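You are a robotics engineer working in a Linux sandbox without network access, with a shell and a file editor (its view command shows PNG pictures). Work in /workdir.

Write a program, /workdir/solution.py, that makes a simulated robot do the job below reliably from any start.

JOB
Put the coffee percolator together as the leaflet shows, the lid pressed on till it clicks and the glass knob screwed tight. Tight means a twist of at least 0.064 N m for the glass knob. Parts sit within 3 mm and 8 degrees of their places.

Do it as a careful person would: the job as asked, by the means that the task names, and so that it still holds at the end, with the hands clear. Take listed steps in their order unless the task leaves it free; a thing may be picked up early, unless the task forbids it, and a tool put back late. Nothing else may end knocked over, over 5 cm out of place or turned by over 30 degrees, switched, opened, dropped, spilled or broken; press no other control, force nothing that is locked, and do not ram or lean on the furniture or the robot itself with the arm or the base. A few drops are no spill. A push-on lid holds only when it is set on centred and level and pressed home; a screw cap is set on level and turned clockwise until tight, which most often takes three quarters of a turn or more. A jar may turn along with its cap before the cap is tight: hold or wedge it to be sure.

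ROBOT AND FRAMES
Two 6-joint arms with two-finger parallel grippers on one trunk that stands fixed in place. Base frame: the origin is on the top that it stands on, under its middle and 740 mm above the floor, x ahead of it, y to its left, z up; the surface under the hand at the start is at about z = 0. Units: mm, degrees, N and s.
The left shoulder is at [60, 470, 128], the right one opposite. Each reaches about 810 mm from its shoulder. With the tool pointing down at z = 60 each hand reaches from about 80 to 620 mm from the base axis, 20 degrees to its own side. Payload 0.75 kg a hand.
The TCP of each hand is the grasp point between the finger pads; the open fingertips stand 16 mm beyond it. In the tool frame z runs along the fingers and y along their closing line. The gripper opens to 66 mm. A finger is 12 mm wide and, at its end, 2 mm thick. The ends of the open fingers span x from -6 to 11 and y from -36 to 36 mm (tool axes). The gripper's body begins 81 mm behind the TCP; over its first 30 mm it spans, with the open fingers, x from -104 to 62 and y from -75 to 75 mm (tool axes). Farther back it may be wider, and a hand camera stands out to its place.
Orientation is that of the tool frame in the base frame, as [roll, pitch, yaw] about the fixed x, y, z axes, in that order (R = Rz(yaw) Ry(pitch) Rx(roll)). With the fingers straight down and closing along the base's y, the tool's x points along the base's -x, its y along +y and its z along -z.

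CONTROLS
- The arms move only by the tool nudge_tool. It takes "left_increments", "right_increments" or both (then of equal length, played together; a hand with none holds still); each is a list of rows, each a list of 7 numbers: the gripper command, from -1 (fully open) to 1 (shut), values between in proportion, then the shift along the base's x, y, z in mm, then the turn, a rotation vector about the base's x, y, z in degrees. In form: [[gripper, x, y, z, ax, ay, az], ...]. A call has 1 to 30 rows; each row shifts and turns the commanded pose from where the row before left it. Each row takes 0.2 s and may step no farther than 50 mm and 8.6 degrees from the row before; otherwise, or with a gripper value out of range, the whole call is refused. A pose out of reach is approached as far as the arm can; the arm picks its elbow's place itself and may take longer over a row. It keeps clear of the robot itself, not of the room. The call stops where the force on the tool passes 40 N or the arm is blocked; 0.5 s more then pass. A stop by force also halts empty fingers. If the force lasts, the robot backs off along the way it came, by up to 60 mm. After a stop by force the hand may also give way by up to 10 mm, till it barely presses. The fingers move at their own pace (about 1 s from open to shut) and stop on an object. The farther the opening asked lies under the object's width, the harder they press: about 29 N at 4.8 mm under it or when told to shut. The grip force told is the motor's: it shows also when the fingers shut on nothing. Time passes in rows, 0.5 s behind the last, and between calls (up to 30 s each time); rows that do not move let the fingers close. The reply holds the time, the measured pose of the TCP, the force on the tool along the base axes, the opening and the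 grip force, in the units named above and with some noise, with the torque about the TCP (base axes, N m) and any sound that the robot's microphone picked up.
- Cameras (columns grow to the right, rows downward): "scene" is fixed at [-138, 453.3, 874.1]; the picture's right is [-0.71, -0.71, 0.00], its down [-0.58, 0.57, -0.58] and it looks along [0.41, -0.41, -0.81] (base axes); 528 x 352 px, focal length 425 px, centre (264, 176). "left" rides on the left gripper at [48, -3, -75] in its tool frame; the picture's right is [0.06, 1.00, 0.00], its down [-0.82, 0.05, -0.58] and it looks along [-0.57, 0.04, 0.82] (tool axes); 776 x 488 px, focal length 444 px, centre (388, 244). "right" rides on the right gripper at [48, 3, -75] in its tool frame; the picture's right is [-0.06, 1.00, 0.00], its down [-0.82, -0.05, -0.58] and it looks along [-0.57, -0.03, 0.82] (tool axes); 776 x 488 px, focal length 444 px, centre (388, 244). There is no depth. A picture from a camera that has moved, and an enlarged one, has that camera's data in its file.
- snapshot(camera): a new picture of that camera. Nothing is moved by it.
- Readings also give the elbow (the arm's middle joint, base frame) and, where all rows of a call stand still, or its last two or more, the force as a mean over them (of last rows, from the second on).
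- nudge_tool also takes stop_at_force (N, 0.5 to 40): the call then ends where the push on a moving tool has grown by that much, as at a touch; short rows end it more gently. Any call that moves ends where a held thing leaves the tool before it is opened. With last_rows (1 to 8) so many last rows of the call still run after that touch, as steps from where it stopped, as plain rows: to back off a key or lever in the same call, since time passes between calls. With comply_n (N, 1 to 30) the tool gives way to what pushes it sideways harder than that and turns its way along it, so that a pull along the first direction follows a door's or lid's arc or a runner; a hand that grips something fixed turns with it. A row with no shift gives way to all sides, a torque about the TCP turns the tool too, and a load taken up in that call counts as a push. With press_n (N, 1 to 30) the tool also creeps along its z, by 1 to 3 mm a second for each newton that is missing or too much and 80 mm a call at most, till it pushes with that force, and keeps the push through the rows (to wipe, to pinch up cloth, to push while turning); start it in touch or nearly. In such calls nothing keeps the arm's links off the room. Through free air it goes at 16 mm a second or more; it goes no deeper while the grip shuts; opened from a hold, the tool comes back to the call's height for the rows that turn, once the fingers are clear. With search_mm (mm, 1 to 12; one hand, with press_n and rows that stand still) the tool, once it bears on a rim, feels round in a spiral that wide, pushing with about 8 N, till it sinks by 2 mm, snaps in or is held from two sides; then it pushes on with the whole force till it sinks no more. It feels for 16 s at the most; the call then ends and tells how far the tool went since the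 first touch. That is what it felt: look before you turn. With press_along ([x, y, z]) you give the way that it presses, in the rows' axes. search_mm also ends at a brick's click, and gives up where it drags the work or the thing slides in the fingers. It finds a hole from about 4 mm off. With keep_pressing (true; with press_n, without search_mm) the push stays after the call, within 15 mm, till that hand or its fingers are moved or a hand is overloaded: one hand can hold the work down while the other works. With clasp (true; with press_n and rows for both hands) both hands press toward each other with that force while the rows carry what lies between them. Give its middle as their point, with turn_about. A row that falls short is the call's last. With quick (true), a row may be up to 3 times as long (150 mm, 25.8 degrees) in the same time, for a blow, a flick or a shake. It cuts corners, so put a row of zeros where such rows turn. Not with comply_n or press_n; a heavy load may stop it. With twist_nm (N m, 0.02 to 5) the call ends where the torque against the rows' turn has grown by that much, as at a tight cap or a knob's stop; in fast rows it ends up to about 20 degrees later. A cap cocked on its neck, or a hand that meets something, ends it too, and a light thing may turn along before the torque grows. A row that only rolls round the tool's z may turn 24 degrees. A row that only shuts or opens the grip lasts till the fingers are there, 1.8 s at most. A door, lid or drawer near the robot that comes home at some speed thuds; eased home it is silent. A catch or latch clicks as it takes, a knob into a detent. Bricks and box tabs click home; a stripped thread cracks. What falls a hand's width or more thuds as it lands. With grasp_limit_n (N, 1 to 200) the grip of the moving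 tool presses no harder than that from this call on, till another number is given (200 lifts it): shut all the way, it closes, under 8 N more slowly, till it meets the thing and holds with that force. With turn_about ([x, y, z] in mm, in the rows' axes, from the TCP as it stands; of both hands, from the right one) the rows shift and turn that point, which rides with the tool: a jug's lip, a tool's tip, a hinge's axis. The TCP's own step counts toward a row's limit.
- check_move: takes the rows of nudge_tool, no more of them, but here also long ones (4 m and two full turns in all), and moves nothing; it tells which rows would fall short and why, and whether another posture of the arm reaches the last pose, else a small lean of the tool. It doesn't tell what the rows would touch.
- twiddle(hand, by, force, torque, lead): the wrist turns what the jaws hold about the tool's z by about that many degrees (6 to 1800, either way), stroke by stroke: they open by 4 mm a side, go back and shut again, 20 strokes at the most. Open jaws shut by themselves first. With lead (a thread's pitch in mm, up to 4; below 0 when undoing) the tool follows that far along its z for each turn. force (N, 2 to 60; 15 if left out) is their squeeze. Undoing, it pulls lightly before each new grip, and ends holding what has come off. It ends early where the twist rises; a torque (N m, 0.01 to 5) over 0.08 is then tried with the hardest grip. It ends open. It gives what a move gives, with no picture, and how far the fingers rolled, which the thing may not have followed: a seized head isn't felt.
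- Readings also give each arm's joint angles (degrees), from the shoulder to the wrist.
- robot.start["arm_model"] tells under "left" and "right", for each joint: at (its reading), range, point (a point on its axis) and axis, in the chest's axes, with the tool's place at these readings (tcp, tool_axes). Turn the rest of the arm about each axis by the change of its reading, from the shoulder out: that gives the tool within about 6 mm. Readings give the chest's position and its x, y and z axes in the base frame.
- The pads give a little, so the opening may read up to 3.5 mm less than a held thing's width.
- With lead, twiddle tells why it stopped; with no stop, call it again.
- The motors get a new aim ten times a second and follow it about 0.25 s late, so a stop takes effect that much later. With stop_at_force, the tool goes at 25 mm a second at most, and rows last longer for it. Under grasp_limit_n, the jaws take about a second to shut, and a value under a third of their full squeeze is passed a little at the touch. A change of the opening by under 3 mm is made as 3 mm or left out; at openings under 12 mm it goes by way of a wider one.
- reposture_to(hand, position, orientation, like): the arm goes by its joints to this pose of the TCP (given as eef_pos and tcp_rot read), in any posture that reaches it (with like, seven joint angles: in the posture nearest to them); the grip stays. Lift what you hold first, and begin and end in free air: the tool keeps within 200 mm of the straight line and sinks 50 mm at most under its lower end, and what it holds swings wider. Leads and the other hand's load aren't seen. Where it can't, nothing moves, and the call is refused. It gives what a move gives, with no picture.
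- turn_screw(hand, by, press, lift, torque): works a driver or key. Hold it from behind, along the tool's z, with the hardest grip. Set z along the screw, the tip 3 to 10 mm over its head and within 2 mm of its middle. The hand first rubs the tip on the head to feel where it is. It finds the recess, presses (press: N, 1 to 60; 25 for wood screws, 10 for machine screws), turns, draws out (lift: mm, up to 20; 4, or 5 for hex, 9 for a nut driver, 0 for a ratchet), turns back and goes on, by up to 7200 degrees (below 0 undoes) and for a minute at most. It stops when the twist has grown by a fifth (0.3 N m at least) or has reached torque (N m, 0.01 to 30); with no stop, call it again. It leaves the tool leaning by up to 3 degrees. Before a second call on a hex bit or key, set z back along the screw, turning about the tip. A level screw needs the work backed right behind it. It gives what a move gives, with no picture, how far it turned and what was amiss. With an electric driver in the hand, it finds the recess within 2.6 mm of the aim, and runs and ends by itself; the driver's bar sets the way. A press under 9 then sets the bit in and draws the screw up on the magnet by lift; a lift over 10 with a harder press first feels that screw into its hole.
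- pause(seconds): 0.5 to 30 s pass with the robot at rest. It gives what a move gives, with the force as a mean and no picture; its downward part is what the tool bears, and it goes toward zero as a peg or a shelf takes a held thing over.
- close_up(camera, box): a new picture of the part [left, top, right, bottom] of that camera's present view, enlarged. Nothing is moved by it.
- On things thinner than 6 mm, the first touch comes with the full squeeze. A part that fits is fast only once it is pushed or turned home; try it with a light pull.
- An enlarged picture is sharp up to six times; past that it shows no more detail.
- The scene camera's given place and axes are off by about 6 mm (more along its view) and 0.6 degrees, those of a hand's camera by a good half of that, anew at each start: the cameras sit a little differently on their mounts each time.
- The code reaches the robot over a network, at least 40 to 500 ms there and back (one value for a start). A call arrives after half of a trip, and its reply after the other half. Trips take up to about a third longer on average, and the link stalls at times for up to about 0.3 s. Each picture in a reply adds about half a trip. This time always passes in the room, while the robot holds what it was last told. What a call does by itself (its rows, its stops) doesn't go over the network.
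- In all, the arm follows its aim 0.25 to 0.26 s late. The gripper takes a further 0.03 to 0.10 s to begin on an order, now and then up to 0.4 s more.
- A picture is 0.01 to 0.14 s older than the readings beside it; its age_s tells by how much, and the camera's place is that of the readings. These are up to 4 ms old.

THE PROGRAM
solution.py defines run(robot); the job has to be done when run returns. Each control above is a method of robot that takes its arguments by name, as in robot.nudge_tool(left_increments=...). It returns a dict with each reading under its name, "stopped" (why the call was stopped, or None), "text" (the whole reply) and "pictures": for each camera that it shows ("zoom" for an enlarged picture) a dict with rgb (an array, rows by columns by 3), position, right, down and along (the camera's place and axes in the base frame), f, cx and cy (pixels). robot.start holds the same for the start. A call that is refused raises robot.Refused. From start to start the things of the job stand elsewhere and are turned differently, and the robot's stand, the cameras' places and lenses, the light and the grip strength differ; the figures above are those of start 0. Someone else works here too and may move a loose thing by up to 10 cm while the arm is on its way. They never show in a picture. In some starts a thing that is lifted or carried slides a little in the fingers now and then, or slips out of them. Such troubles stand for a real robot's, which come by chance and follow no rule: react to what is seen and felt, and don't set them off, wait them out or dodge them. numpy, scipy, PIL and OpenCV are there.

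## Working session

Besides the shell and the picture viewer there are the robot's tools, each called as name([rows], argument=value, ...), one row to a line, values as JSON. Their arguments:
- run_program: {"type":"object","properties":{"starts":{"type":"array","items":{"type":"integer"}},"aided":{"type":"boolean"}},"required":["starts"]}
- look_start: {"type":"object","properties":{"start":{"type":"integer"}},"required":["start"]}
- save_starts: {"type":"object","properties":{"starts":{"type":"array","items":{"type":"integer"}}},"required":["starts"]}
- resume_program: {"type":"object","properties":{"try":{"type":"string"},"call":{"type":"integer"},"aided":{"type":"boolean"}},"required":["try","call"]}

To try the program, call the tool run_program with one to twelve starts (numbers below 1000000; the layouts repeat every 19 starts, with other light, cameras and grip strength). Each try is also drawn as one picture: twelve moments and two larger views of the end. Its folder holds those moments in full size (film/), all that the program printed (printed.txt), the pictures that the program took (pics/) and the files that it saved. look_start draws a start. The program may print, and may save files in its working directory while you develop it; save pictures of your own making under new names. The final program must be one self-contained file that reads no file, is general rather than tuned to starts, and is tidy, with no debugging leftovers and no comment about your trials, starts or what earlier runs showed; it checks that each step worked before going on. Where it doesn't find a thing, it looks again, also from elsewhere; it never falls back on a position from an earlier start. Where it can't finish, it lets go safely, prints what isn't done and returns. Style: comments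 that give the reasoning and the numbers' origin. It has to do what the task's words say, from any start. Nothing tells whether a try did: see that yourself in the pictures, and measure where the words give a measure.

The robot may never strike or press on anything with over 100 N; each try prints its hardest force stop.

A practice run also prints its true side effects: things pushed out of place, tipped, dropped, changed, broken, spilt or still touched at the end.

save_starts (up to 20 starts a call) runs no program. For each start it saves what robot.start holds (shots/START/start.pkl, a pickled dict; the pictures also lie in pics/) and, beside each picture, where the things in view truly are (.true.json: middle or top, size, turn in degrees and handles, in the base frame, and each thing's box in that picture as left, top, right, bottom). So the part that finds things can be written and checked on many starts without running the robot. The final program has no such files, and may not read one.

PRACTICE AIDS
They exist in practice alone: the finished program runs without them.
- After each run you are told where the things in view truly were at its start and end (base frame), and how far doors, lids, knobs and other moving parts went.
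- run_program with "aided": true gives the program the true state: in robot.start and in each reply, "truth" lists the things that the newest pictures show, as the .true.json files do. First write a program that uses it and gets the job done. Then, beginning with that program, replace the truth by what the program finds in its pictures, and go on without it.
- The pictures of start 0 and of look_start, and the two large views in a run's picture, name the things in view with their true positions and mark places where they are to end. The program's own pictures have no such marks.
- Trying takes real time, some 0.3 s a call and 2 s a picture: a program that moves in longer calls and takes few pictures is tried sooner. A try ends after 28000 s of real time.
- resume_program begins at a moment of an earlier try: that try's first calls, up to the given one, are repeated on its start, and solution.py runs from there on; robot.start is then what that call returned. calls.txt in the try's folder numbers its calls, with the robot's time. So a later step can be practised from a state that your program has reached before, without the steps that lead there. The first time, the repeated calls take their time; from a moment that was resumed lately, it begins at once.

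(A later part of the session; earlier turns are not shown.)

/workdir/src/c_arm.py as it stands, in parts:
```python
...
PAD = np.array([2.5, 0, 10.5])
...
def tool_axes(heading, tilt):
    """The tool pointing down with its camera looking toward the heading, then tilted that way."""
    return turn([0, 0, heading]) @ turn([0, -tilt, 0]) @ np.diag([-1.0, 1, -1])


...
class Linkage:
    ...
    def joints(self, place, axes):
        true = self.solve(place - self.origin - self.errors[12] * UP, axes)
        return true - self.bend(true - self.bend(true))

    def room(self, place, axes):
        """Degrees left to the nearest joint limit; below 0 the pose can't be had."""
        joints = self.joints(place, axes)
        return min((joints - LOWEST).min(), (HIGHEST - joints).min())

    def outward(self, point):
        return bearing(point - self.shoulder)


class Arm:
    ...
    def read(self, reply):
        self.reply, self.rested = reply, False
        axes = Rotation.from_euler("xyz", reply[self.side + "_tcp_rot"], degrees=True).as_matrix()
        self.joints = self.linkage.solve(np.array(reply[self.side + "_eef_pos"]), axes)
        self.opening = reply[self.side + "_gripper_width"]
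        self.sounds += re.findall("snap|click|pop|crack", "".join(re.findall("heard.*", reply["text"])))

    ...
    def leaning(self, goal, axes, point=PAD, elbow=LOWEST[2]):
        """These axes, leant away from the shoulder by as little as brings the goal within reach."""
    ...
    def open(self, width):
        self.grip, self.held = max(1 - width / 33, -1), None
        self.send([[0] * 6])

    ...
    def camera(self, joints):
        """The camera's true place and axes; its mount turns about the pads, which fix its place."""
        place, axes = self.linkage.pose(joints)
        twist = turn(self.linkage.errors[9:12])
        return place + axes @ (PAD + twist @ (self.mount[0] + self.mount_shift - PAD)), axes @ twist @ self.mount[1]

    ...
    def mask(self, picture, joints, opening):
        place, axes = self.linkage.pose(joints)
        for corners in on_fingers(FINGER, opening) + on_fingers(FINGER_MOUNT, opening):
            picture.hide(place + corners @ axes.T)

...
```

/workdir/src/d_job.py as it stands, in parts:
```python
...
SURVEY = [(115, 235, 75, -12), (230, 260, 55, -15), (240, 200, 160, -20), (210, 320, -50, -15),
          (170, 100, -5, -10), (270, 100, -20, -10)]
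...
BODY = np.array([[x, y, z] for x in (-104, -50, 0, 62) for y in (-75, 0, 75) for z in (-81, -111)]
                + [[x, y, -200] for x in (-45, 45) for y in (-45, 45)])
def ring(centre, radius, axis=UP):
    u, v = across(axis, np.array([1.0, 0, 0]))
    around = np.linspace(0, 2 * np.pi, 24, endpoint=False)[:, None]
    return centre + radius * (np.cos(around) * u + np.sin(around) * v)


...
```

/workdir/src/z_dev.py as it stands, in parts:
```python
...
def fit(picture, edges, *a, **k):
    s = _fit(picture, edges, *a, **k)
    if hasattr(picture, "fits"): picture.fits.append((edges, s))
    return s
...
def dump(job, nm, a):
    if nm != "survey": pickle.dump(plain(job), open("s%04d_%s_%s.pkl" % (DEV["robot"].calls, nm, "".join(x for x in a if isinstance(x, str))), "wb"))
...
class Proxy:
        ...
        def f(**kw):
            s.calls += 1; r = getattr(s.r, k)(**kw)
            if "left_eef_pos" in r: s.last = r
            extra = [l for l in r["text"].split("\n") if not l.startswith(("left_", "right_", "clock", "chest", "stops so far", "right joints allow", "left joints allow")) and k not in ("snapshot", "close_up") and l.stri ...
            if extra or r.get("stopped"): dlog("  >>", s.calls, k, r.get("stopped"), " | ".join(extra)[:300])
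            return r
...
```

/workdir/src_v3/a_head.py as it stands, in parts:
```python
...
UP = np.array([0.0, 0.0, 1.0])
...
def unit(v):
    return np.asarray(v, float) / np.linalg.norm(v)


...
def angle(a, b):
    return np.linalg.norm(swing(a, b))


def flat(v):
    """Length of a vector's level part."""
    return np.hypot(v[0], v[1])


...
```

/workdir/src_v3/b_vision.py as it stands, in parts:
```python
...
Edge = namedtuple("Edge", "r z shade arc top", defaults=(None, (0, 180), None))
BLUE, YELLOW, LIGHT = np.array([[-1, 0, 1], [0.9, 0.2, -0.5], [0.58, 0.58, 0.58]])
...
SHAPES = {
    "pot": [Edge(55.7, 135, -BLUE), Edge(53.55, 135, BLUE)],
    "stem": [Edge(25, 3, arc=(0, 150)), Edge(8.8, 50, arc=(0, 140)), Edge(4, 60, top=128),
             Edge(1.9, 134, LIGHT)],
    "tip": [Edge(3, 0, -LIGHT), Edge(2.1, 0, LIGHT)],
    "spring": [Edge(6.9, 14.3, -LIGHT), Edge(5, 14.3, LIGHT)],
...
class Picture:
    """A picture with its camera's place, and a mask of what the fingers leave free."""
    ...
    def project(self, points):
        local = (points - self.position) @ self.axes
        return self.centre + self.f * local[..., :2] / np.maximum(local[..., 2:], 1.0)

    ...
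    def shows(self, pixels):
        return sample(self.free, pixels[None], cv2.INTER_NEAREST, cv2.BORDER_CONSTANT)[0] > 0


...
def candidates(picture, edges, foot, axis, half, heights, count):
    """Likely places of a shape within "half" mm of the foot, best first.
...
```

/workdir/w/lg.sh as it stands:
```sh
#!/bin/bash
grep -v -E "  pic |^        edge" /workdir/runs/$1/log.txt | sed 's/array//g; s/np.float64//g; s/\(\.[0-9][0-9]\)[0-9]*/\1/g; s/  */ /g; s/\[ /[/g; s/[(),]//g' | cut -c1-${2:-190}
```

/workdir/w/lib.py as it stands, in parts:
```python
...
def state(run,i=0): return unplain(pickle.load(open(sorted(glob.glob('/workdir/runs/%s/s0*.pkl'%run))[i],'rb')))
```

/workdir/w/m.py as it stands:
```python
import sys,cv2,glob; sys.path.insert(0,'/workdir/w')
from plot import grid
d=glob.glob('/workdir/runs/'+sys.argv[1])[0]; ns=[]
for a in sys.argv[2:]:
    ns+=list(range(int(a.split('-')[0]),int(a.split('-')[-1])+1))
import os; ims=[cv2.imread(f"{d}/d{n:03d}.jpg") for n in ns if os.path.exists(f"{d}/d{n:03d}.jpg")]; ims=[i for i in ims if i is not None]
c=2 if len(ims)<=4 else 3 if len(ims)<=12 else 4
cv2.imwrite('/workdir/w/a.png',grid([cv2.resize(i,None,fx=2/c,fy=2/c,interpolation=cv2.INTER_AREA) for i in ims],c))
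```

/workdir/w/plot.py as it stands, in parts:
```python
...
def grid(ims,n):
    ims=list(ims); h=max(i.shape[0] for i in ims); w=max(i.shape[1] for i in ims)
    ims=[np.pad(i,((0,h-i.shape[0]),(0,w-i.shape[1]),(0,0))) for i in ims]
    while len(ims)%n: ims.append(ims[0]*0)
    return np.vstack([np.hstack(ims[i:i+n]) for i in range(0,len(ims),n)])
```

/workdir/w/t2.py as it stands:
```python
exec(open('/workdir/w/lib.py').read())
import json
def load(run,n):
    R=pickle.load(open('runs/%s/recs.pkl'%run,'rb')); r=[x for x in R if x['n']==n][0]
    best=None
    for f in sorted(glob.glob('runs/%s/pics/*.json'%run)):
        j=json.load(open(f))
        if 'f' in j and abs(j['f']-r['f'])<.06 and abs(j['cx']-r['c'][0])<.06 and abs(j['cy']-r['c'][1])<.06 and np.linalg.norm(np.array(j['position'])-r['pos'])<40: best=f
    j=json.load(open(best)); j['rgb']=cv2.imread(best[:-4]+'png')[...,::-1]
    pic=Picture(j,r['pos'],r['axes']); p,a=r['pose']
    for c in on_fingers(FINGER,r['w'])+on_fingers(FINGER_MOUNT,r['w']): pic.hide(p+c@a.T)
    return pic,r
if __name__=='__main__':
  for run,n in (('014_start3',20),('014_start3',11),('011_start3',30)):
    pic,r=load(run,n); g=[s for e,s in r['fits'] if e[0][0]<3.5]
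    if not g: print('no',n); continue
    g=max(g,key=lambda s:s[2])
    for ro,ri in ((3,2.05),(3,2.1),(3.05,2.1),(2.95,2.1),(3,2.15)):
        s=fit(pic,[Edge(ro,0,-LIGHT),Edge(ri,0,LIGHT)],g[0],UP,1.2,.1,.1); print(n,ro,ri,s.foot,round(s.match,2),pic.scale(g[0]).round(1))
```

```bash
cd /workdir && cat > w/t9.py <<'EOF'
__name__='x'
exec(open('/workdir/w/t2.py').read())
import copy
data=[]
for d in sorted(glob.glob('runs/02[34]_*')):
    run=d[5:]
    R=pickle.load(open(d+'/recs.pkl','rb'))
    k=0
    for r in R:
        g=[s for e,s in r['fits'] if e[0][0]<3.5]
        if r['tag']=='put lid' and g and k<2:
            k+=1; pic,_=load(run,r['n']); data.append((run,r['n'],pic,max(g,key=lambda s:s[2])))
pickle.dump([(a,b,c.__dict__,d) for a,b,c,d in data],open('w/tips.pkl','wb')); print(len(data))
EOF
python3 w/t9.py; cat > w/t10.py <<'EOF'
exec(open('/workdir/w/lib.py').read())
data=pickle.load(open('w/tips.pkl','rb'))
def mk(d,fn):
    p=object.__new__(Picture); p.__dict__.update(d); p.rgb=fn(d['rgb']).astype('f4'); return p
T=SHAPES['tip']
V={'plain':(lambda x:x,T),'log':(lambda x:100*np.log(x+10),T),'log2':(lambda x:150*np.log(x+20),T),'x3':(lambda x:3*x,T),
 'log+cone':(lambda x:100*np.log(x+10),T+[Edge(4,-4,-LIGHT,(0,90))])}
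for run,n,d,g in data:
    row=[]
    for k,(fn,sh) in V.items():
        p=mk(d,fn); f=[fit(p,sh,pl,UP,1.2,.1,.1) for pl in candidates(p,T,g[0]+[2,-2,0],UP,7,[0],3)]
        f.sort(key=lambda s:-s.match*s.seen); o=[s.match for s in f if flat(s.foot-g[0])>1.5]
        row.append('%.2f %.1f (%.2f)'%(f[0].match,flat(f[0].foot-g[0]),max(o+[0])))
    print(run[-2:],n,' | '.join(row))
EOF
python3 w/t10.py
```

```text
36
22 59 0.82 0.0 (0.32) | 0.83 0.0 (0.36) | 0.84 0.0 (0.43) | 0.82 0.0 (0.51) | 0.83 0.0 (0.34)
22 61 0.81 0.0 (0.25) | 0.85 0.0 (0.48) | 0.83 0.0 (0.30) | 0.81 0.0 (0.49) | 0.82 0.0 (0.21)
23 60 0.70 0.0 (0.27) | 0.81 0.0 (0.51) | 0.79 0.0 (0.53) | 0.70 0.0 (0.49) | 0.75 0.0 (0.48)
23 62 0.82 0.0 (0.26) | 0.89 0.0 (0.30) | 0.89 0.0 (0.41) | 0.82 0.0 (0.51) | 0.81 0.0 (0.29)
25 68 0.63 0.0 (0.21) | 0.70 0.0 (0.33) | 0.70 0.0 (0.37) | 0.64 0.0 (0.35) | 0.64 0.0 (0.30)
25 70 0.72 0.0 (0.17) | 0.74 0.0 (0.37) | 0.74 0.0 (0.40) | 0.72 0.0 (0.36) | 0.68 0.0 (0.30)
27 68 0.55 0.0 (0.28) | 0.56 0.1 (0.36) | 0.57 0.0 (0.35) | 0.61 0.0 (0.43) | 0.55 0.1 (0.33)
27 70 0.69 0.0 (0.23) | 0.73 0.0 (0.39) | 0.74 0.0 (0.28) | 0.74 0.0 (0.40) | 0.68 0.0 (0.35)
28 64 0.60 0.0 (0.25) | 0.64 0.0 (0.44) | 0.65 0.0 (0.41) | 0.66 0.0 (0.41) | 0.67 0.0 (0.32)
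28 66 0.80 0.0 (0.28) | 0.88 0.0 (0.41) | 0.88 0.0 (0.37) | 0.81 0.0 (0.41) | 0.77 0.0 (0.34)
29 59 0.66 0.0 (0.28) | 0.69 0.0 (0.27) | 0.69 0.0 (0.30) | 0.67 0.0 (0.44) | 0.68 0.0 (0.31)
29 61 0.72 0.0 (0.17) | 0.85 0.0 (0.36) | 0.82 0.0 (0.41) | 0.75 0.0 (0.34) | 0.72 0.0 (0.33)
30 65 0.56 0.0 (0.22) | 0.67 0.0 (0.47) | 0.67 0.0 (0.43) | 0.63 0.0 (0.54) | 0.67 0.0 (0.22)
30 67 0.76 0.0 (0.29) | 0.82 0.0 (0.35) | 0.82 0.0 (0.44) | 0.78 0.0 (0.50) | 0.77 0.0 (0.36)
31 88 0.64 0.0 (0.25) | 0.73 0.0 (0.49) | 0.72 0.0 (0.48) | 0.67 0.0 (0.47) | 0.65 0.0 (0.42)
31 90 0.70 0.0 (0.26) | 0.71 0.0 (0.50) | 0.72 0.0 (0.51) | 0.72 0.0 (0.43) | 0.65 0.0 (0.43)
32 62 0.58 0.0 (0.21) | 0.75 0.0 (0.48) | 0.72 0.0 (0.48) | 0.63 0.0 (0.42) | 0.72 0.0 (0.46)
32 64 0.68 0.0 (0.21) | 0.75 0.0 (0.41) | 0.74 0.0 (0.41) | 0.70 0.0 (0.46) | 0.68 0.0 (0.32)
33 63 0.38 0.0 (0.13) | 0.56 0.8 (0.49) | 0.51 1.7 (0.51) | 0.49 0.0 (0.38) | 0.52 0.4 (0.48)
33 66 0.43 0.0 (0.15) | 0.54 0.3 (0.43) | 0.53 0.3 (0.47) | 0.51 0.0 (0.29) | 0.55 0.3 (0.38)
34 63 0.53 0.0 (0.25) | 0.53 0.0 (0.38) | 0.55 0.0 (0.39) | 0.57 0.0 (0.29) | 0.58 0.0 (0.39)
34 65 0.69 0.0 (0.26) | 0.66 0.0 (0.46) | 0.66 0.0 (0.46) | 0.68 0.0 (0.44) | 0.60 0.0 (0.34)
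35 64 0.58 0.0 (0.31) | 0.63 0.0 (0.55) | 0.61 0.0 (0.55) | 0.64 0.0 (0.54) | 0.65 0.0 (0.51)
35 66 0.78 0.0 (0.28) | 0.81 0.0 (0.61) | 0.80 0.0 (0.61) | 0.80 0.0 (0.52) | 0.78 0.0 (0.47)
36 66 0.60 0.0 (0.15) | 0.66 0.0 (0.42) | 0.63 0.0 (0.36) | 0.65 0.0 (0.38) | 0.64 0.0 (0.36)
36 68 0.74 0.0 (0.16) | 0.85 0.0 (0.33) | 0.82 0.0 (0.33) | 0.74 0.0 (0.31) | 0.79 0.0 (0.25)
37 67 0.35 0.0 (0.19) | 0.46 0.7 (0.33) | 0.52 0.1 (0.33) | 0.53 0.0 (0.30) | 0.50 0.1 (0.27)
37 70 0.42 0.0 (0.15) | 0.45 0.9 (0.30) | 0.49 0.7 (0.34) | 0.51 0.0 (0.34) | 0.45 0.5 (0.27)
38 64 0.48 0.0 (0.17) | 0.54 0.0 (0.41) | 0.53 0.0 (0.37) | 0.53 0.0 (0.42) | 0.58 0.0 (0.40)
38 67 0.50 0.0 (0.17) | 0.58 0.1 (0.31) | 0.56 0.0 (0.36) | 0.60 0.0 (0.41) | 0.61 0.1 (0.29)
39 61 0.30 0.7 (0.16) | 0.52 0.7 (0.44) | 0.49 0.3 (0.47) | 0.49 0.0 (0.40) | 0.47 0.1 (0.39)
39 64 0.33 0.0 (0.15) | 0.49 3.0 (0.49) | 0.56 2.1 (0.56) | 0.47 0.7 (0.41) | 0.45 1.0 (0.43)
40 61 0.70 0.0 (0.13) | 0.75 0.0 (0.24) | 0.74 0.0 (0.28) | 0.72 0.0 (0.38) | 0.71 0.0 (0.21)
40 63 0.82 0.0 (0.13) | 0.90 0.0 (0.33) | 0.90 0.0 (0.25) | 0.83 0.0 (0.31) | 0.75 0.0 (0.23)
41 64 0.64 0.0 (0.18) | 0.71 0.0 (0.36) | 0.68 0.0 (0.33) | 0.67 0.0 (0.47) | 0.65 0.0 (0.37)
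41 66 0.66 0.0 (0.19) | 0.75 0.0 (0.27) | 0.71 0.0 (0.32) | 0.69 0.0 (0.33) | 0.67 0.0 (0.25)
```

```bash
cd /workdir && w/lg.sh 024_start31 150 | head -64
```

```text
== survey call 0 t 0.0 0.0 cpu 0
cal left 5 5 ssssp [0.8 0.8 0.8 0.8 0.2] [0.55 0.21 3.8 1.62 -1.48 -0.17 -0.2 0. -0.01 0.05 -0.03 -0.03 0.14] [-1.83 0.55 -2.95]
votes pot [[158.0 16.0 -0.0] 0.92 1]
cal left 8 8 sssspppp [0.9 0.8 0.8 0.9 0.2 0.5 0.6 0.4] [0.4 0.26 3.8 1.72 -1.45 -0.14 -0.17 -0.02 0.1 0.06 -0. -0.03 -0.02] [-1.83 0.55 -2.95]
votes pot [[158.0 16.0 -0.0] 2.44 3]
cal right 7 7 lllblps [0.4 0.4 0.4 0.8 0.3 0.4 2.7] [0.26 0.09 -3.29 1.05 -1.35 0.08 -0.06 -0.12 -0.21 -0.1 0.39 -0.03 0.13] [1.06 0.88 0.76]
votes pot [[160.0 5.0 0.0] 0.91 1]
cal right 10 10 lllblpsppp [0.5 0.5 0.4 0.8 0.4 0.2 2.7 0.3 0.3 0.4] [0.12 0.01 -3.29 1.16 -1.51 0.24 0.05 -0.1 -0.12 -0.05 0.45 -0.04 -0.02] [1.06 0.
votes pot [[160.0 4.0 0.0] 2.61 3]
votes lid [[212.0 -227.0 5.0] 3.89 4]
votes spreader [[190.0 280.0 5.0] 3.6 4 [52.0 -171.0 5.0] 0.53 1 [44.0 -194.0 4.0] 0.34 1]
votes basket [[68.0 -193.0 6.0] 1.57 2]
votes filter []
votes stem [[238.0 190.0 4.0] 3.36 4]
votes knob []
votes spring [[174.0 184.0 5.0] 3.0 3 [357.0 -93.0 5.0] 0.82 3 [375.0 -83.0 5.0] 0.38 1]
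== pick stem call 63 t 94.9 183.5 cpu 33
 heading -165 35.63
 sight stem [237.96 190.62 4.95] [0.06 0.2  0.64] [0.09 0.09] 0.79 pad [236.99 189.21 183.09] w 65.9
 heading -165 40.57
 sight stem [237.99 190.67 5.28] [0.03 0.06 0.33] [-0.  -0.08] 0.69 pad [237.7 191.6 165.83] w 65.9
 sight stem [237.88 190.74 5.18] [-0.11 0.07 -0.1 ] [0.1  -0.11] 0.67 pad [237.29 191.54 121.64] w 34.0
 sight stem [239.75 191.31 71.86] [0.06 0.29 0.29] [-0.37 0.2 ] 0.71 pad [238.71 191.92 188.33] w 6.4
== put stem call 82 t 234.9 183.5 cpu 34
 sight stem [159.17 10.85 149.59] [-0.34 -0.19 -1.73] [0.  -0.61] 0.65 pad [158.76 10.07 267.69] w 6.4
 stem line [158.77 10.4 0.81] [0.4 0.45 -3.22]
 stem line [158.47 10.67 0.01] [0.17 -1.29 1.18]
 stem entered [1.58 -2.76 7.47] [-0.6 4.5 7.4]
 stem miss [1.58 -2.76 7.47]
 stem line [158.51 10.67 -0.11] [1.5 -0.27 -0.99]
 stem entered [2.08 -4.07 7.91] [-0.7 5.9 10.1]
 stem miss [2.08 -4.07 7.91]
 stem line [158.52 10.57 0.16] [0.7 0.02 -1.56]
 stem entered [1.04 -3.29 7.74] [-0.4 4.8 11.7]
 stem miss [1.04 -3.29 7.74]
 stem line [158.58 10.67 0. ] [0.28 -0.28 -0.92]
 stem entered [1.57 -5.51 7.82] [-0.1 4.6 11.8]
 stem miss [1.57 -5.51 7.82]
 stem line [158.17 10.54 0.14] [0.3 0.82 -1.44]
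 stem entered [1.39 -4.68 6.56] [-0.6 4.8 10.9]
 stem miss [1.39 -4.68 6.56]
!! put stem the stem doesn't go in
== recover stem call 126 t 304.1 183.5 cpu 35
 pot [158.4 9.59 -0.08] tip None
== put stem call 132 t 314.3 328.8 cpu 35
 sight stem [161.92 6.52 152.83] [2.9  -1.25 1.18] [-1.24 -0.02] 0.66 pad [158.22 7.93 270.05] w 6.4
 stem line [158.68 10.66 0.95] [3.24 -4.13 -0.12]
 sight stem [154.73 10.87 153.74] [-3.53 1.7  0.34] [1.44 -0.56] 0.68 pad [156.93 10.97 270.68] w 6.4
 stem line [158.55 10.4 0.66] [-3.83 0.47 1.08]
 sight stem [155.83 12.51 153.66] [-1.24 2.  -0.06] [0.9  -0.71] 0.72 pad [157.11 12.06 270.66] w 6.4
 stem line [158.46 10.35 1.03] [-2.63 2.17 0.63]
 sight stem [159.38 10.54 154.43] [0.33 0.03 0.16] [0.29 -0.36] 0.74 pad [159.4 10.8 271.31] w 6.4
 stem line [159.08 10.41 0.93] [0.3 0.13 1.5 ]
 stem line [158.57 10.64 0.05] [1.06 0.09 2.38]
 stem entered [1.76 -5.21 10.91] [-0.1 3.9 10.0]
 stem miss [1.76 -5.21 10.91]
 stem line [158.61 10.55 -0.02] [-0.06 -0.79 0.39]
 stem entered [1.04 -6.09 10.82] [-1.3 4.8 14.0]
 stem miss [1.04 -6.09 10.82]
 stem line [158.44 10.64 0.07] [-0.22 0.88 -0.1 ]
 stem entered [2.12 -3.93 9.27] [0.3 4.8 15.0]
 stem miss [2.12 -3.93 9.27]
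 stem line [158.3 10.7 -0.1] [0.34 0.69 -1.57]
 stem entered [1.27 -2.31 5.64] [-1.4 3.4 15.2]
```

View /workdir/runs/024_start31/film.png

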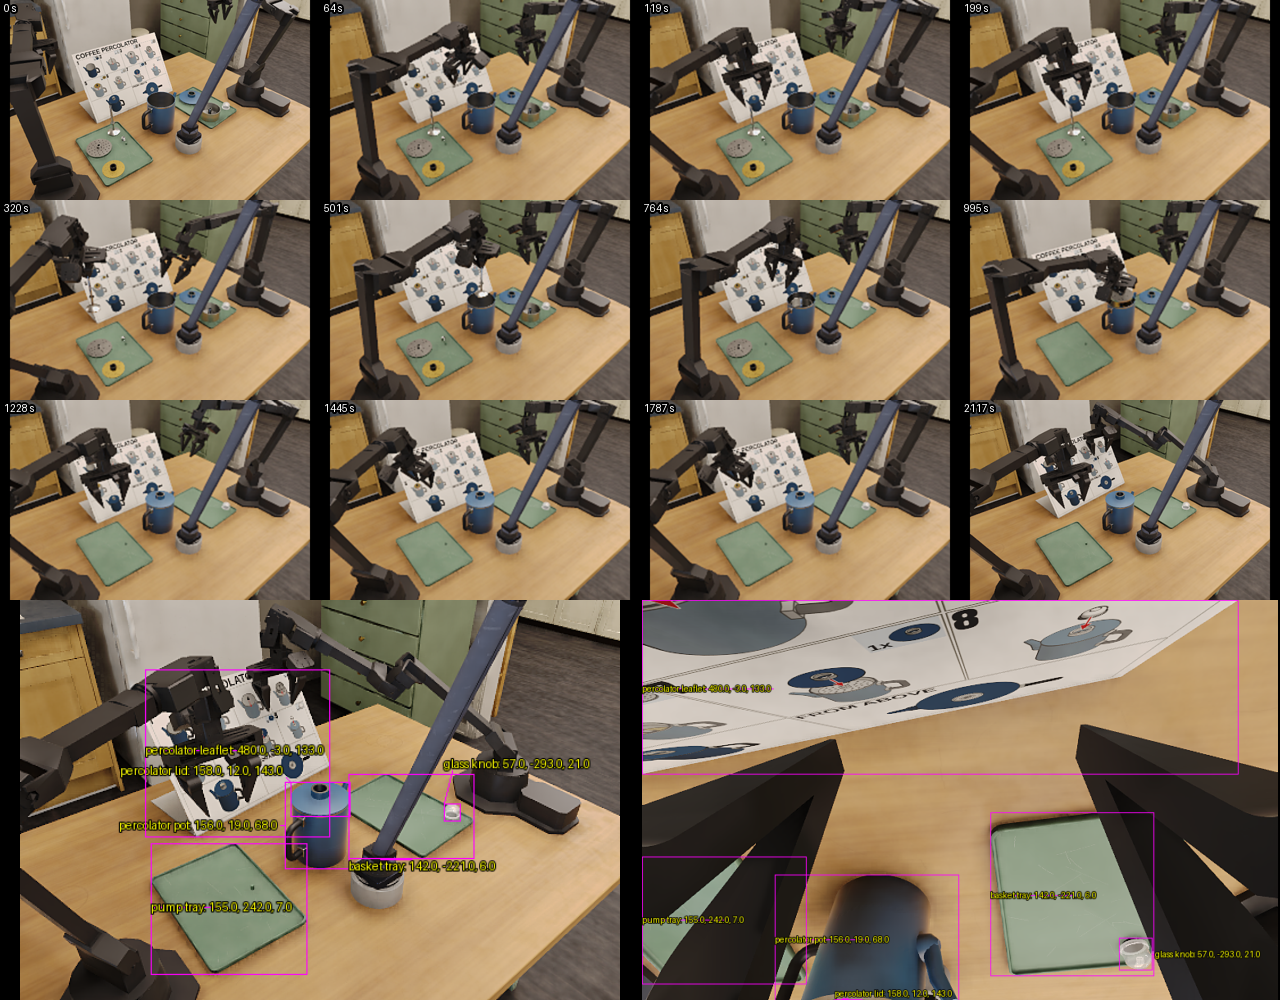

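```bash
cd /workdir && w/lg.sh 024_start31 150 | sed -n 65,100p;  w/lg.sh 024_start31 150 | grep -A400 "== recover knob" | grep -E "votes knob|>>|heading|!!" | head -40; ls runs/024_start31/film; python3 - <<'EOF'
import cv2,glob,sys
sys.path.insert(0,'w')
from plot import grid
fs=sorted(glob.glob('runs/024_start31/film/*.png'))
ims=[cv2.imread(f) for f in fs[:12]]
print(ims[0].shape)
cv2.imwrite('w/a.png',grid([i[20:260,60:400] for i in ims],4))
EOF
```

```text
 stem miss [1.27 -2.31 5.64]
 stem line [158.58 10.6 0.22] [-1.97 4.75 -4.43]
 stem line [158.37 10.56 -0.18] [-1.64 -0.34 -1.57]
 stem entered [1.59 -4.35 5.21] [-1.9 4.2 13.8]
 stem miss [1.59 -4.35 5.21]
!! put stem the stem doesn't go in
== recover stem call 198 t 424.7 328.8 cpu 36
 pot [158.57 9.62 0.01] tip None
== set_down stem call 204 t 435.0 449.1 cpu 36
== pick stem call 210 t 464.4 449.1 cpu 36
 heading -120 35.12
 sight stem [239.33 188.62 5.55] [1.45 -2.12 0.37] [0.07 -0.1 ] 0.74 pad [237.76 190.12 180.33] w 65.5
 heading -120 40.12
 sight stem [239.34 188.66 5.28] [0.01 0.04 -0.27] [0.01 -0.14] 0.68 pad [239.34 186.23 166.63] w 65.5
 sight stem [239.16 188.86 5.63] [-0.18 0.2  0.35] [0.08 -0.18] 0.7 pad [239.1 188.54 122.67] w 33.5
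 sight stem [240.94 187.26 72.64] [0.24 -1.1  0.62] [-0.36 0.03] 0.78 pad [240.38 187.36 189.31] w 6.4
== put stem call 228 t 492.7 449.1 cpu 37
 sight stem [158.79 7.85 154.22] [-0.27 -0.  0.34] [0.35 -1.29] 0.69 pad [159.57 5.08 270.52] w 6.4
 stem line [158.55 10.59 0.94] [0.24 -2.75 1.28]
 stem line [158.46 10.52 0.02] [0.11 0.77 -0.36]
 stem entered [-0.21 -1.4 1.09] [0.4 1.4 1.2]
 stem miss [-0.21 -1.4 1.09]
== fasten stem call 241 t 520.1 449.1 cpu 37
== inspect stem call 244 t 526.0 449.1 cpu 37
 pot [158.64 10.56 0.51] tip [-0.11 -0.61 140.01]
 sight stem [158.75 9.11 2.95] [0.11 -1.46 -2.56] [0.04 -0.14] 0.86 pad [151.27 37.01 217.58] w 65.9
 stem seated [0.11 -1.46 -2.56] 0.14 0.85 [] False
== pick spring call 251 t 546.9 449.1 cpu 37
 heading 150 30.51
 sight spring [174.27 184.37 5. ] [0.55 0.6  0. ] [0. 0.] 0.92 pad [174.95 186.94 162.03] w 65.9
 heading 150 35.51
 sight spring [174.11 184.54 5.01] [-0.16 0.17 0.01] [0. 0.] 0.96 pad [177.2 190.52 45.47] w 65.9
 sight spring [173.75 184.32 5.03] [-0.35 -0.22 0.01] [0. 0.] 0.89 pad [175.45 184.89 15.98] w 29.0
 sight spring [164.06 175.55 158.9 ] [-0.07 -0.69 0.01] [2.13 1.61] 0.78 pad [164.58 176.58 168.25] w 13.9
== put spring call 276 t 589.7 449.1 cpu 38
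 sight spring [159.12 10.56 152.75] [0.04 -0.01 0. ] [0.57 -1.25] 0.9 pad [159.27 11.05 162.25] w 13.9
votes knob []
votes knob []
!! recover knob the knob is not to be found
votes knob [[274.0 162.0 5.0] 0.22 1]
 heading -150 9.29
!! pick knob the knob is not where it was
votes knob [[496.0 124.0 5.0] 0.25 1 [478.0 171.0 6.0] 0.18 1 [352.0 -92.0 5.0] 0.17 1]
!! pick knob the knob is out of reach
votes knob [[350.0 107.0 5.0] 0.28 2 [497.0 121.0 6.0] 0.21 1 [491.0 179.0 6.0] 0.17 1]
 heading -135 -48.74
!! pick knob the knob is not where it was
votes knob [[496.0 124.0 5.0] 0.24 1 [352.0 -92.0 5.0] 0.17 1 [350.0 107.0 5.0] 0.14 1]
!! pick knob the knob is out of reach
votes knob [[494.0 124.0 5.0] 0.29 1 [490.0 179.0 5.0] 0.14 1 [484.0 6.0 5.0] 0.14 1]
!! pick knob the knob is out of reach
votes knob [[499.0 121.0 6.0] 0.19 1 [479.0 168.0 5.0] 0.17 1]
!! pick knob the knob is out of reach
votes knob [[499.0 120.0 5.0] 0.23 1 [478.0 166.0 5.0] 0.2 1 [348.0 111.0 5.0] 0.14 1]
!! pick knob the knob is out of reach
votes knob [[483.0 5.0 5.0] 0.3 2 [496.0 125.0 5.0] 0.21 1 [544.0 111.0 5.0] 0.13 1]
 heading 135 -183.90
!! pick knob the knob is not where it was
votes knob [[485.0 -197.0 5.0] 0.16 1 [381.0 -60.0 5.0] 0.15 1 [527.0 -163.0 5.0] 0.13 1]
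 heading 150 -178.90
!! pick knob the knob is not where it was
votes knob [[460.0 -103.0 5.0] 0.35 1 [588.0 -116.0 5.0] 0.19 1 [525.0 -172.0 5.0] 0.13 1]
 heading 135 -154.45
!! pick knob the knob is not where it was
votes knob [[460.0 -104.0 5.0] 0.38 1]
 heading 135 -153.81
!! pick knob the knob is not where it was
00_0s.png
01_64s.png
02_119s.png
03_199s.png
04_320s.png
05_501s.png
06_764s.png
07_995s.png
08_1228s.png
09_1445s.png
10_1787s.png
11_2117s.png
(400, 640, 3)
```

View /workdir/w/a.png

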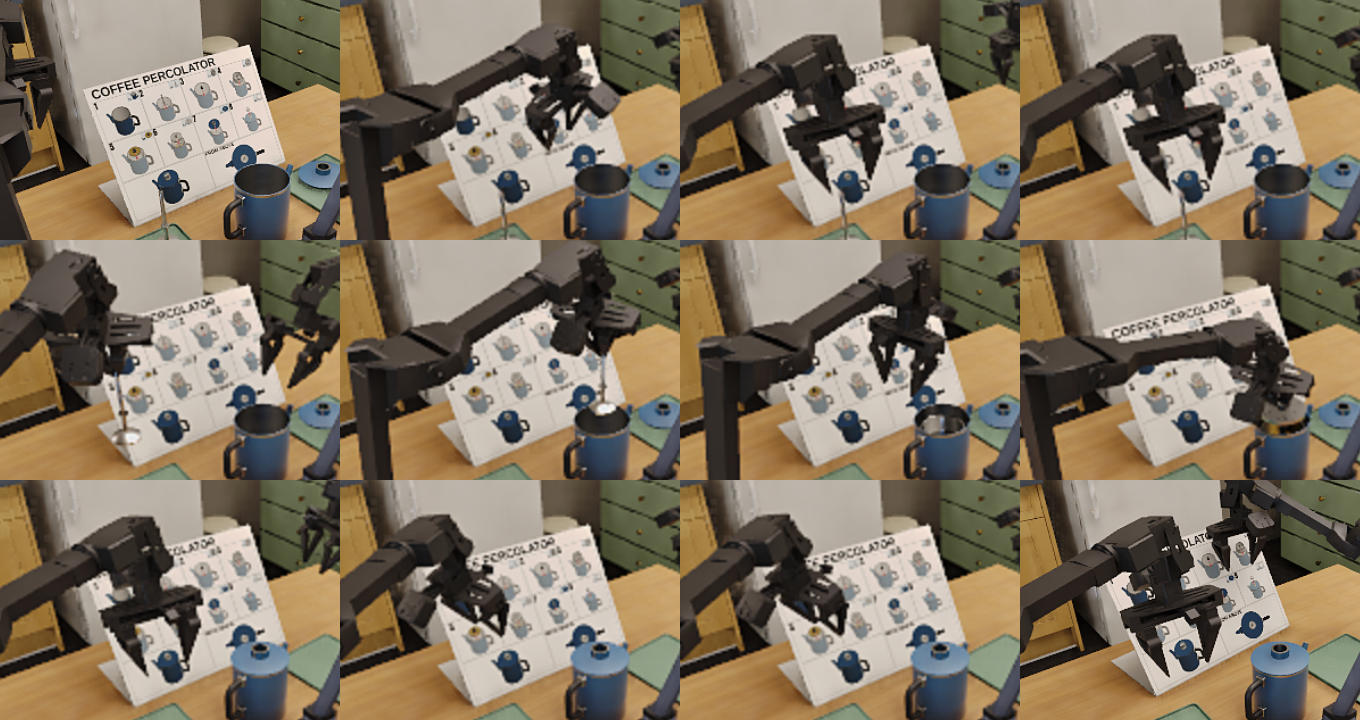

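```bash
cd /workdir && grep -n -E "pic .* put stem" runs/024_start31/log.txt | head -30 | tr -s ' ' | tr '\n' ';'; python3 w/m.py 024_start31 5 7 8 10 13 15 17 22 32 34
```

```text
35: pic 5 l put stem 0.65/0.49;41: pic 6 l put stem 1.00/0.55;52: pic 7 l put stem 0.88/0.26;57: pic 8 l put stem 0.96/0.24;63: pic 9 l put stem 0.93/0.24;73: pic 10 l put stem 0.94/0.25;78: pic 11 l put stem 0.82/0.24;86: pic 13 l put stem 0.66/0.54;88: pic 14 l put stem 0.99/0.53;90: pic 15 l put stem 0.68/0.50;92: pic 16 l put stem 0.99/0.56;94: pic 17 l put stem 0.72/0.45;97: pic 18 l put stem 0.98/0.55;99: pic 19 l put stem 0.74/0.44;104: pic 20 l put stem 0.99/0.53;114: pic 21 l put stem 0.94/0.26;124: pic 22 l put stem 0.95/0.26;130: pic 23 l put stem 0.90/0.25;138: pic 24 l put stem 0.84/0.25;144: pic 25 l put stem 0.88/0.24;149: pic 26 l put stem 0.89/0.24;172: pic 32 l put stem 0.69/0.48;175: pic 33 l put stem 0.97/0.55;180: pic 34 l put stem 0.85/0.25;
```

View /workdir/w/a.png

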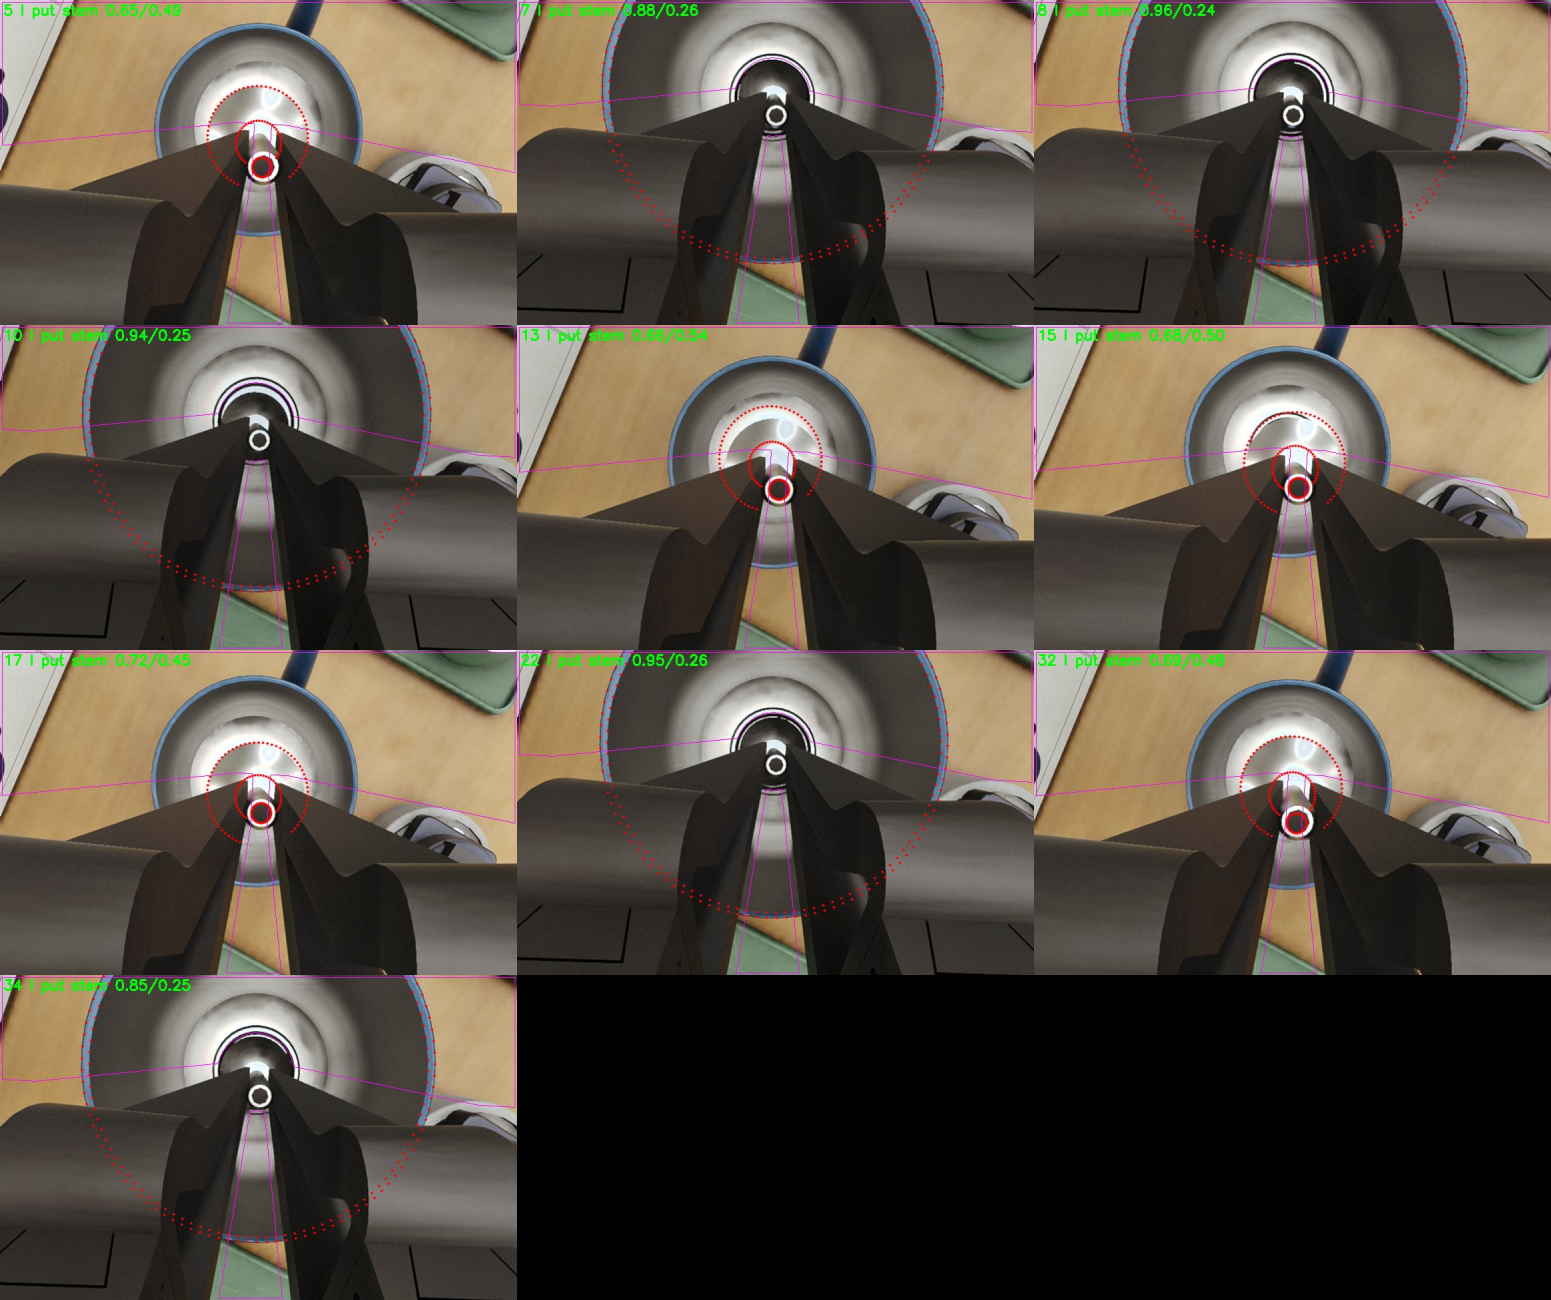

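```bash
cd /workdir && cat > w/t11.py <<'EOF'
__name__='x'
exec(open('/workdir/w/t2.py').read())
for d in sorted(glob.glob('runs/02[34]_*')):
    run=d[5:]
    R=pickle.load(open(d+'/recs.pkl','rb')); out=[]
    for r in R:
        g=[s for e,s in r['fits'] if e[0][0]==25]
        if r['tag'] in('put stem','pick stem') and g and r['held'] is not None:
            pic,_=load(run,r['n']); pic.free[3:-3,3:-3]=1; s=max(g,key=lambda s:s[2]*min(s[3],.3)); p,a=r['pose']
            t=fit(pic,SHAPES['tip'],s[0]+135*s[1],s[1],2,.1,12)
            pad=p+a@PAD
            out.append('%d: %.1f|%.1f m%.2f/%.1f'%(r['n'],(s[0]+135*s[1]-pad)@s[1],(t.foot-pad)@s[1],t.match,t.seen))
    print(run[-2:],'  '.join(out))
EOF
python3 w/t11.py
```

```text
22 4: 18.7|19.0 m0.74/1.0  5: 19.5|19.5 m0.91/1.0
23 4: 18.7|18.5 m1.00/1.0  5: 18.9|18.4 m1.00/1.0
25 4: 19.3|19.5 m0.88/1.0  5: 19.1|19.6 m0.88/1.0
27 4: 18.8|18.8 m0.98/1.0  5: 17.9|18.7 m0.95/1.0  7: 17.9|18.8 m0.96/1.0  9: 17.7|18.8 m0.96/1.0  11: 17.7|18.8 m0.94/1.0
28 4: 18.4|18.6 m0.63/1.0  5: 16.3|15.8 m0.96/1.0  7: 15.8|15.8 m0.96/1.0
29 4: 18.7|18.6 m0.99/1.0  5: 18.4|18.5 m0.97/1.0
30 4: 19.4|19.2 m0.82/1.0  5: 19.7|19.6 m0.82/1.0
31 4: 18.5|18.6 m0.97/1.0  5: 16.9|15.9 m1.00/1.0  13: 17.7|7.6 m1.00/1.0  15: 18.1|7.5 m1.00/1.0  17: 18.0|7.4 m1.00/1.0  19: 18.1|7.4 m1.00/1.0  31: 18.3|19.2 m0.97/1.0  32: 18.7|19.3 m0.95/1.0
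32 4: 19.2|19.7 m1.00/1.0  5: 19.2|19.8 m1.00/1.0
33 4: 17.9|18.5 m0.90/1.0  5: 18.2|18.5 m0.90/1.0
34 4: 19.5|20.3 m0.99/1.0  5: 19.9|20.3 m0.97/1.0
35 4: 18.4|18.6 m0.91/1.0  5: 18.5|18.7 m0.91/1.0
36 7: 19.2|19.5 m0.96/1.0  8: 19.4|19.5 m1.00/1.0
37 4: 18.4|17.5 m0.88/1.0  5: 15.4|11.7 m0.94/1.0  7: 13.6|11.6 m0.87/1.0  9: 13.0|11.6 m0.91/1.0  11: 12.6|11.6 m0.90/1.0
38 4: 18.1|17.7 m0.50/1.0  5: 19.5|18.3 m0.94/1.0  7: 19.2|18.2 m0.94/1.0
39 4: 20.1|18.8 m0.77/1.0  5: 20.4|18.8 m0.77/1.0
40 4: 18.4|17.9 m1.00/1.0  5: 16.5|17.2 m1.00/1.0
41 4: 18.5|18.1 m0.43/1.0  5: 18.8|18.9 m0.97/1.0
```

```bash
cd /workdir && cat > w/t12.py <<'EOF'
exec(open('/workdir/w/lib.py').read())
job=state('024_start31'); L,R=job.arms
def cover(stations,arm=L):
    xs=np.arange(-20,501,30); ys=np.arange(460,-101,-35)
    C=np.zeros((len(ys),len(xs)),int)
    for x,y,aside,tilt in stations:
        place=np.array([x,y*arm.sign,240.]); ax=tool_axes(arm.linkage.outward(place)+aside*arm.sign,tilt)
        ax=arm.leaning(place,ax,elbow=27)
        q=arm.linkage.joints(place-ax@PAD,ax); print((x,y,aside,tilt),q.round(0),'room %.0f'%arm.linkage.room(place-ax@PAD,ax), 'pole %.0f'%(np.hypot(*(place-ax@PAD+BODY@ax.T)[:,:2].T).min()), 'xmax %.0f'%((place-ax@PAD+BODY@ax.T)[:,0].max()))
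        pic=Picture(arm.lens,*arm.camera(q)); arm.mask(pic,q,66)
        for i,yy in enumerate(ys):
            for j,xx in enumerate(xs):
                c=np.array([xx,yy*arm.sign,15.])
                if pic.shows(pic.project(ring(c,22))).mean()>.8 and angle(unit(pic.position-c),UP)<45: C[i,j]+=1
    print('     '+''.join('%4d'%x for x in xs))
    for y,r in zip(ys,C): print('%4d '%y+''.join('%4s'%(v or '.') for v in r))
if __name__=='__main__':
    cover(SURVEY)
EOF
python3 w/t12.py
```

```text
(115, 235, 75, -12) [-67. -21. 107. -15.  96. -64.] room 26 pole 177 xmax 247
(230, 260, 55, -15) [-42. -11.  99. -15. 100. -45.] room 22 pole 272 xmax 369
(240, 200, 160, -20) [ -50.  -21.  109.  -13.   72. -151.] room 21 pole 234 xmax 319
(210, 320, -50, -15) [-54. -21. 108.   6. 102.  44.] room 20 pole 229 xmax 288
(170, 100, -5, -10) [-74.  12.  70.  -3. 106.   6.] room 16 pole 112 xmax 269
(270, 100, -20, -10) [-62.  21.  58.  -0. 109.  21.] room 13 pole 208 xmax 365
      -20  10  40  70 100 130 160 190 220 250 280 310 340 370 400 430 460 490
 460    .   .   .   .   1   1   2   2   2   1   1   1   .   .   .   .   .   .
 425    .   .   1   1   2   2   2   2   2   1   1   1   .   .   .   1   1   .
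 390    .   .   1   1   2   2   1   2   1   1   1   1   .   2   1   1   1   1
 355    1   1   1   2   3   2   2   3   3   2   3   4   3   3   2   2   1   1
 320    .   .   .   1   2   3   3   4   4   4   4   4   3   3   3   2   2   1
 285    .   .   .   .   2   2   3   4   4   4   4   2   2   2   2   1   1   1
 250    .   .   .   .   1   3   3   4   4   4   4   2   2   2   2   1   1   1
 215    .   .   .   .   1   2   3   4   4   4   4   3   2   2   3   2   2   1
 180    .   .   .   .   2   2   3   3   4   4   3   3   3   4   3   1   1   1
 145    .   .   .   1   3   3   2   2   4   4   4   3   2   3   2   2   2   2
 110    .   1   1   2   3   3   3   2   4   3   3   4   3   2   1   1   1   1
  75    1   1   3   3   4   3   3   3   4   3   2   2   2   .   .   .   .   .
  40    1   .   1   1   2   2   2   2   4   4   2   2   1   1   .   .   .   .
   5    .   .   .   .   1   2   1   1   2   2   2   1   1   1   .   .   .   .
 -30    .   .   .   .   .   1   1   1   2   2   2   2   1   1   1   .   .   .
 -65    .   .   .   .   1   1   1   2   2   2   2   2   2   1   1   1   .   .
-100    .   .   .   .   1   1   1   2   2   2   2   2   2   2   1   1   1   .
```

```bash
cd /workdir && python3 - <<'EOF'
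__name__='x'
exec(open('/workdir/w/t12.py').read())
cover([(50,190,-10,-20)])
cover([(60,215,-70,-15)])
EOF
```

```text
(50, 190, -10, -20) [-94.  -3.  91.  -1. 109.  10.] room 13 pole 55 xmax 128
      -20  10  40  70 100 130 160 190 220 250 280 310 340 370 400 430 460 490
 460    .   .   .   .   .   .   .   .   .   .   .   .   .   .   .   .   .   .
 425    .   .   .   .   .   .   .   .   .   .   .   .   .   .   .   .   .   .
 390    .   .   .   .   .   .   .   .   .   .   .   .   .   .   .   .   .   .
 355    .   .   .   .   .   .   .   .   .   .   .   .   .   .   .   .   .   .
 320    .   .   .   .   .   .   .   .   .   .   .   .   .   .   .   .   .   .
 285    .   .   .   .   .   .   .   .   .   .   .   .   .   .   .   .   .   .
 250    1   1   1   1   1   .   .   .   .   .   .   .   .   .   .   .   .   .
 215    1   1   1   1   1   1   1   1   1   1   1   .   .   .   .   .   .   .
 180    1   1   1   1   1   1   .   .   1   1   1   .   .   .   .   .   .   .
 145    1   1   1   1   1   .   .   .   .   .   .   .   .   .   .   .   .   .
 110    1   1   1   1   1   .   .   .   .   .   .   .   .   .   .   .   .   .
  75    1   1   1   1   1   1   .   .   .   .   .   .   .   .   .   .   .   .
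  40    1   1   1   1   1   1   .   .   .   .   .   .   .   .   .   .   .   .
   5    1   1   1   1   1   1   .   .   .   .   .   .   .   .   .   .   .   .
 -30    1   1   1   1   1   1   .   .   .   .   .   .   .   .   .   .   .   .
 -65    1   1   1   1   1   1   1   .   .   .   .   .   .   .   .   .   .   .
-100    .   .   .   .   1   1   1   .   .   .   .   .   .   .   .   .   .   .
(60, 215, -70, -15) [-101.  -16.  104.    9.   98.   61.] room 24 pole 107 xmax 117
      -20  10  40  70 100 130 160 190 220 250 280 310 340 370 400 430 460 490
 460    .   .   .   .   .   .   .   .   .   .   .   .   .   .   .   .   .   .
 425    1   1   .   .   .   .   .   .   .   .   .   .   .   .   .   .   .   .
 390    .   1   .   .   .   .   .   .   .   .   .   .   .   .   .   .   .   .
 355    .   1   1   .   .   .   .   .   .   .   .   .   .   .   .   .   .   .
 320    .   .   1   .   .   .   .   .   .   .   .   .   .   .   .   .   .   .
 285    .   .   1   1   .   .   .   .   .   .   .   .   .   .   .   .   .   .
 250    1   1   1   1   .   .   .   .   .   .   .   .   .   .   .   .   .   .
 215    1   1   1   1   1   .   .   .   .   .   .   .   .   .   .   .   .   .
 180    1   1   1   1   1   .   .   .   .   .   .   .   .   .   .   .   .   .
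 145    1   1   1   1   1   1   .   .   .   .   .   .   .   .   .   .   .   .
 110    1   1   .   .   1   1   .   .   .   .   .   .   .   .   .   .   .   .
  75    1   .   .   .   .   1   1   .   .   .   .   .   .   .   .   .   .   .
  40    .   .   .   .   .   1   1   .   .   .   .   .   .   .   .   .   .   .
   5    .   .   .   .   .   1   1   .   .   .   .   .   .   .   .   .   .   .
 -30    .   .   .   .   .   .   .   .   .   .   .   .   .   .   .   .   .   .
 -65    .   .   .   .   .   .   .   .   .   .   .   .   .   .   .   .   .   .
-100    .   .   .   .   .   .   .   .   .   .   .   .   .   .   .   .   .   .
```

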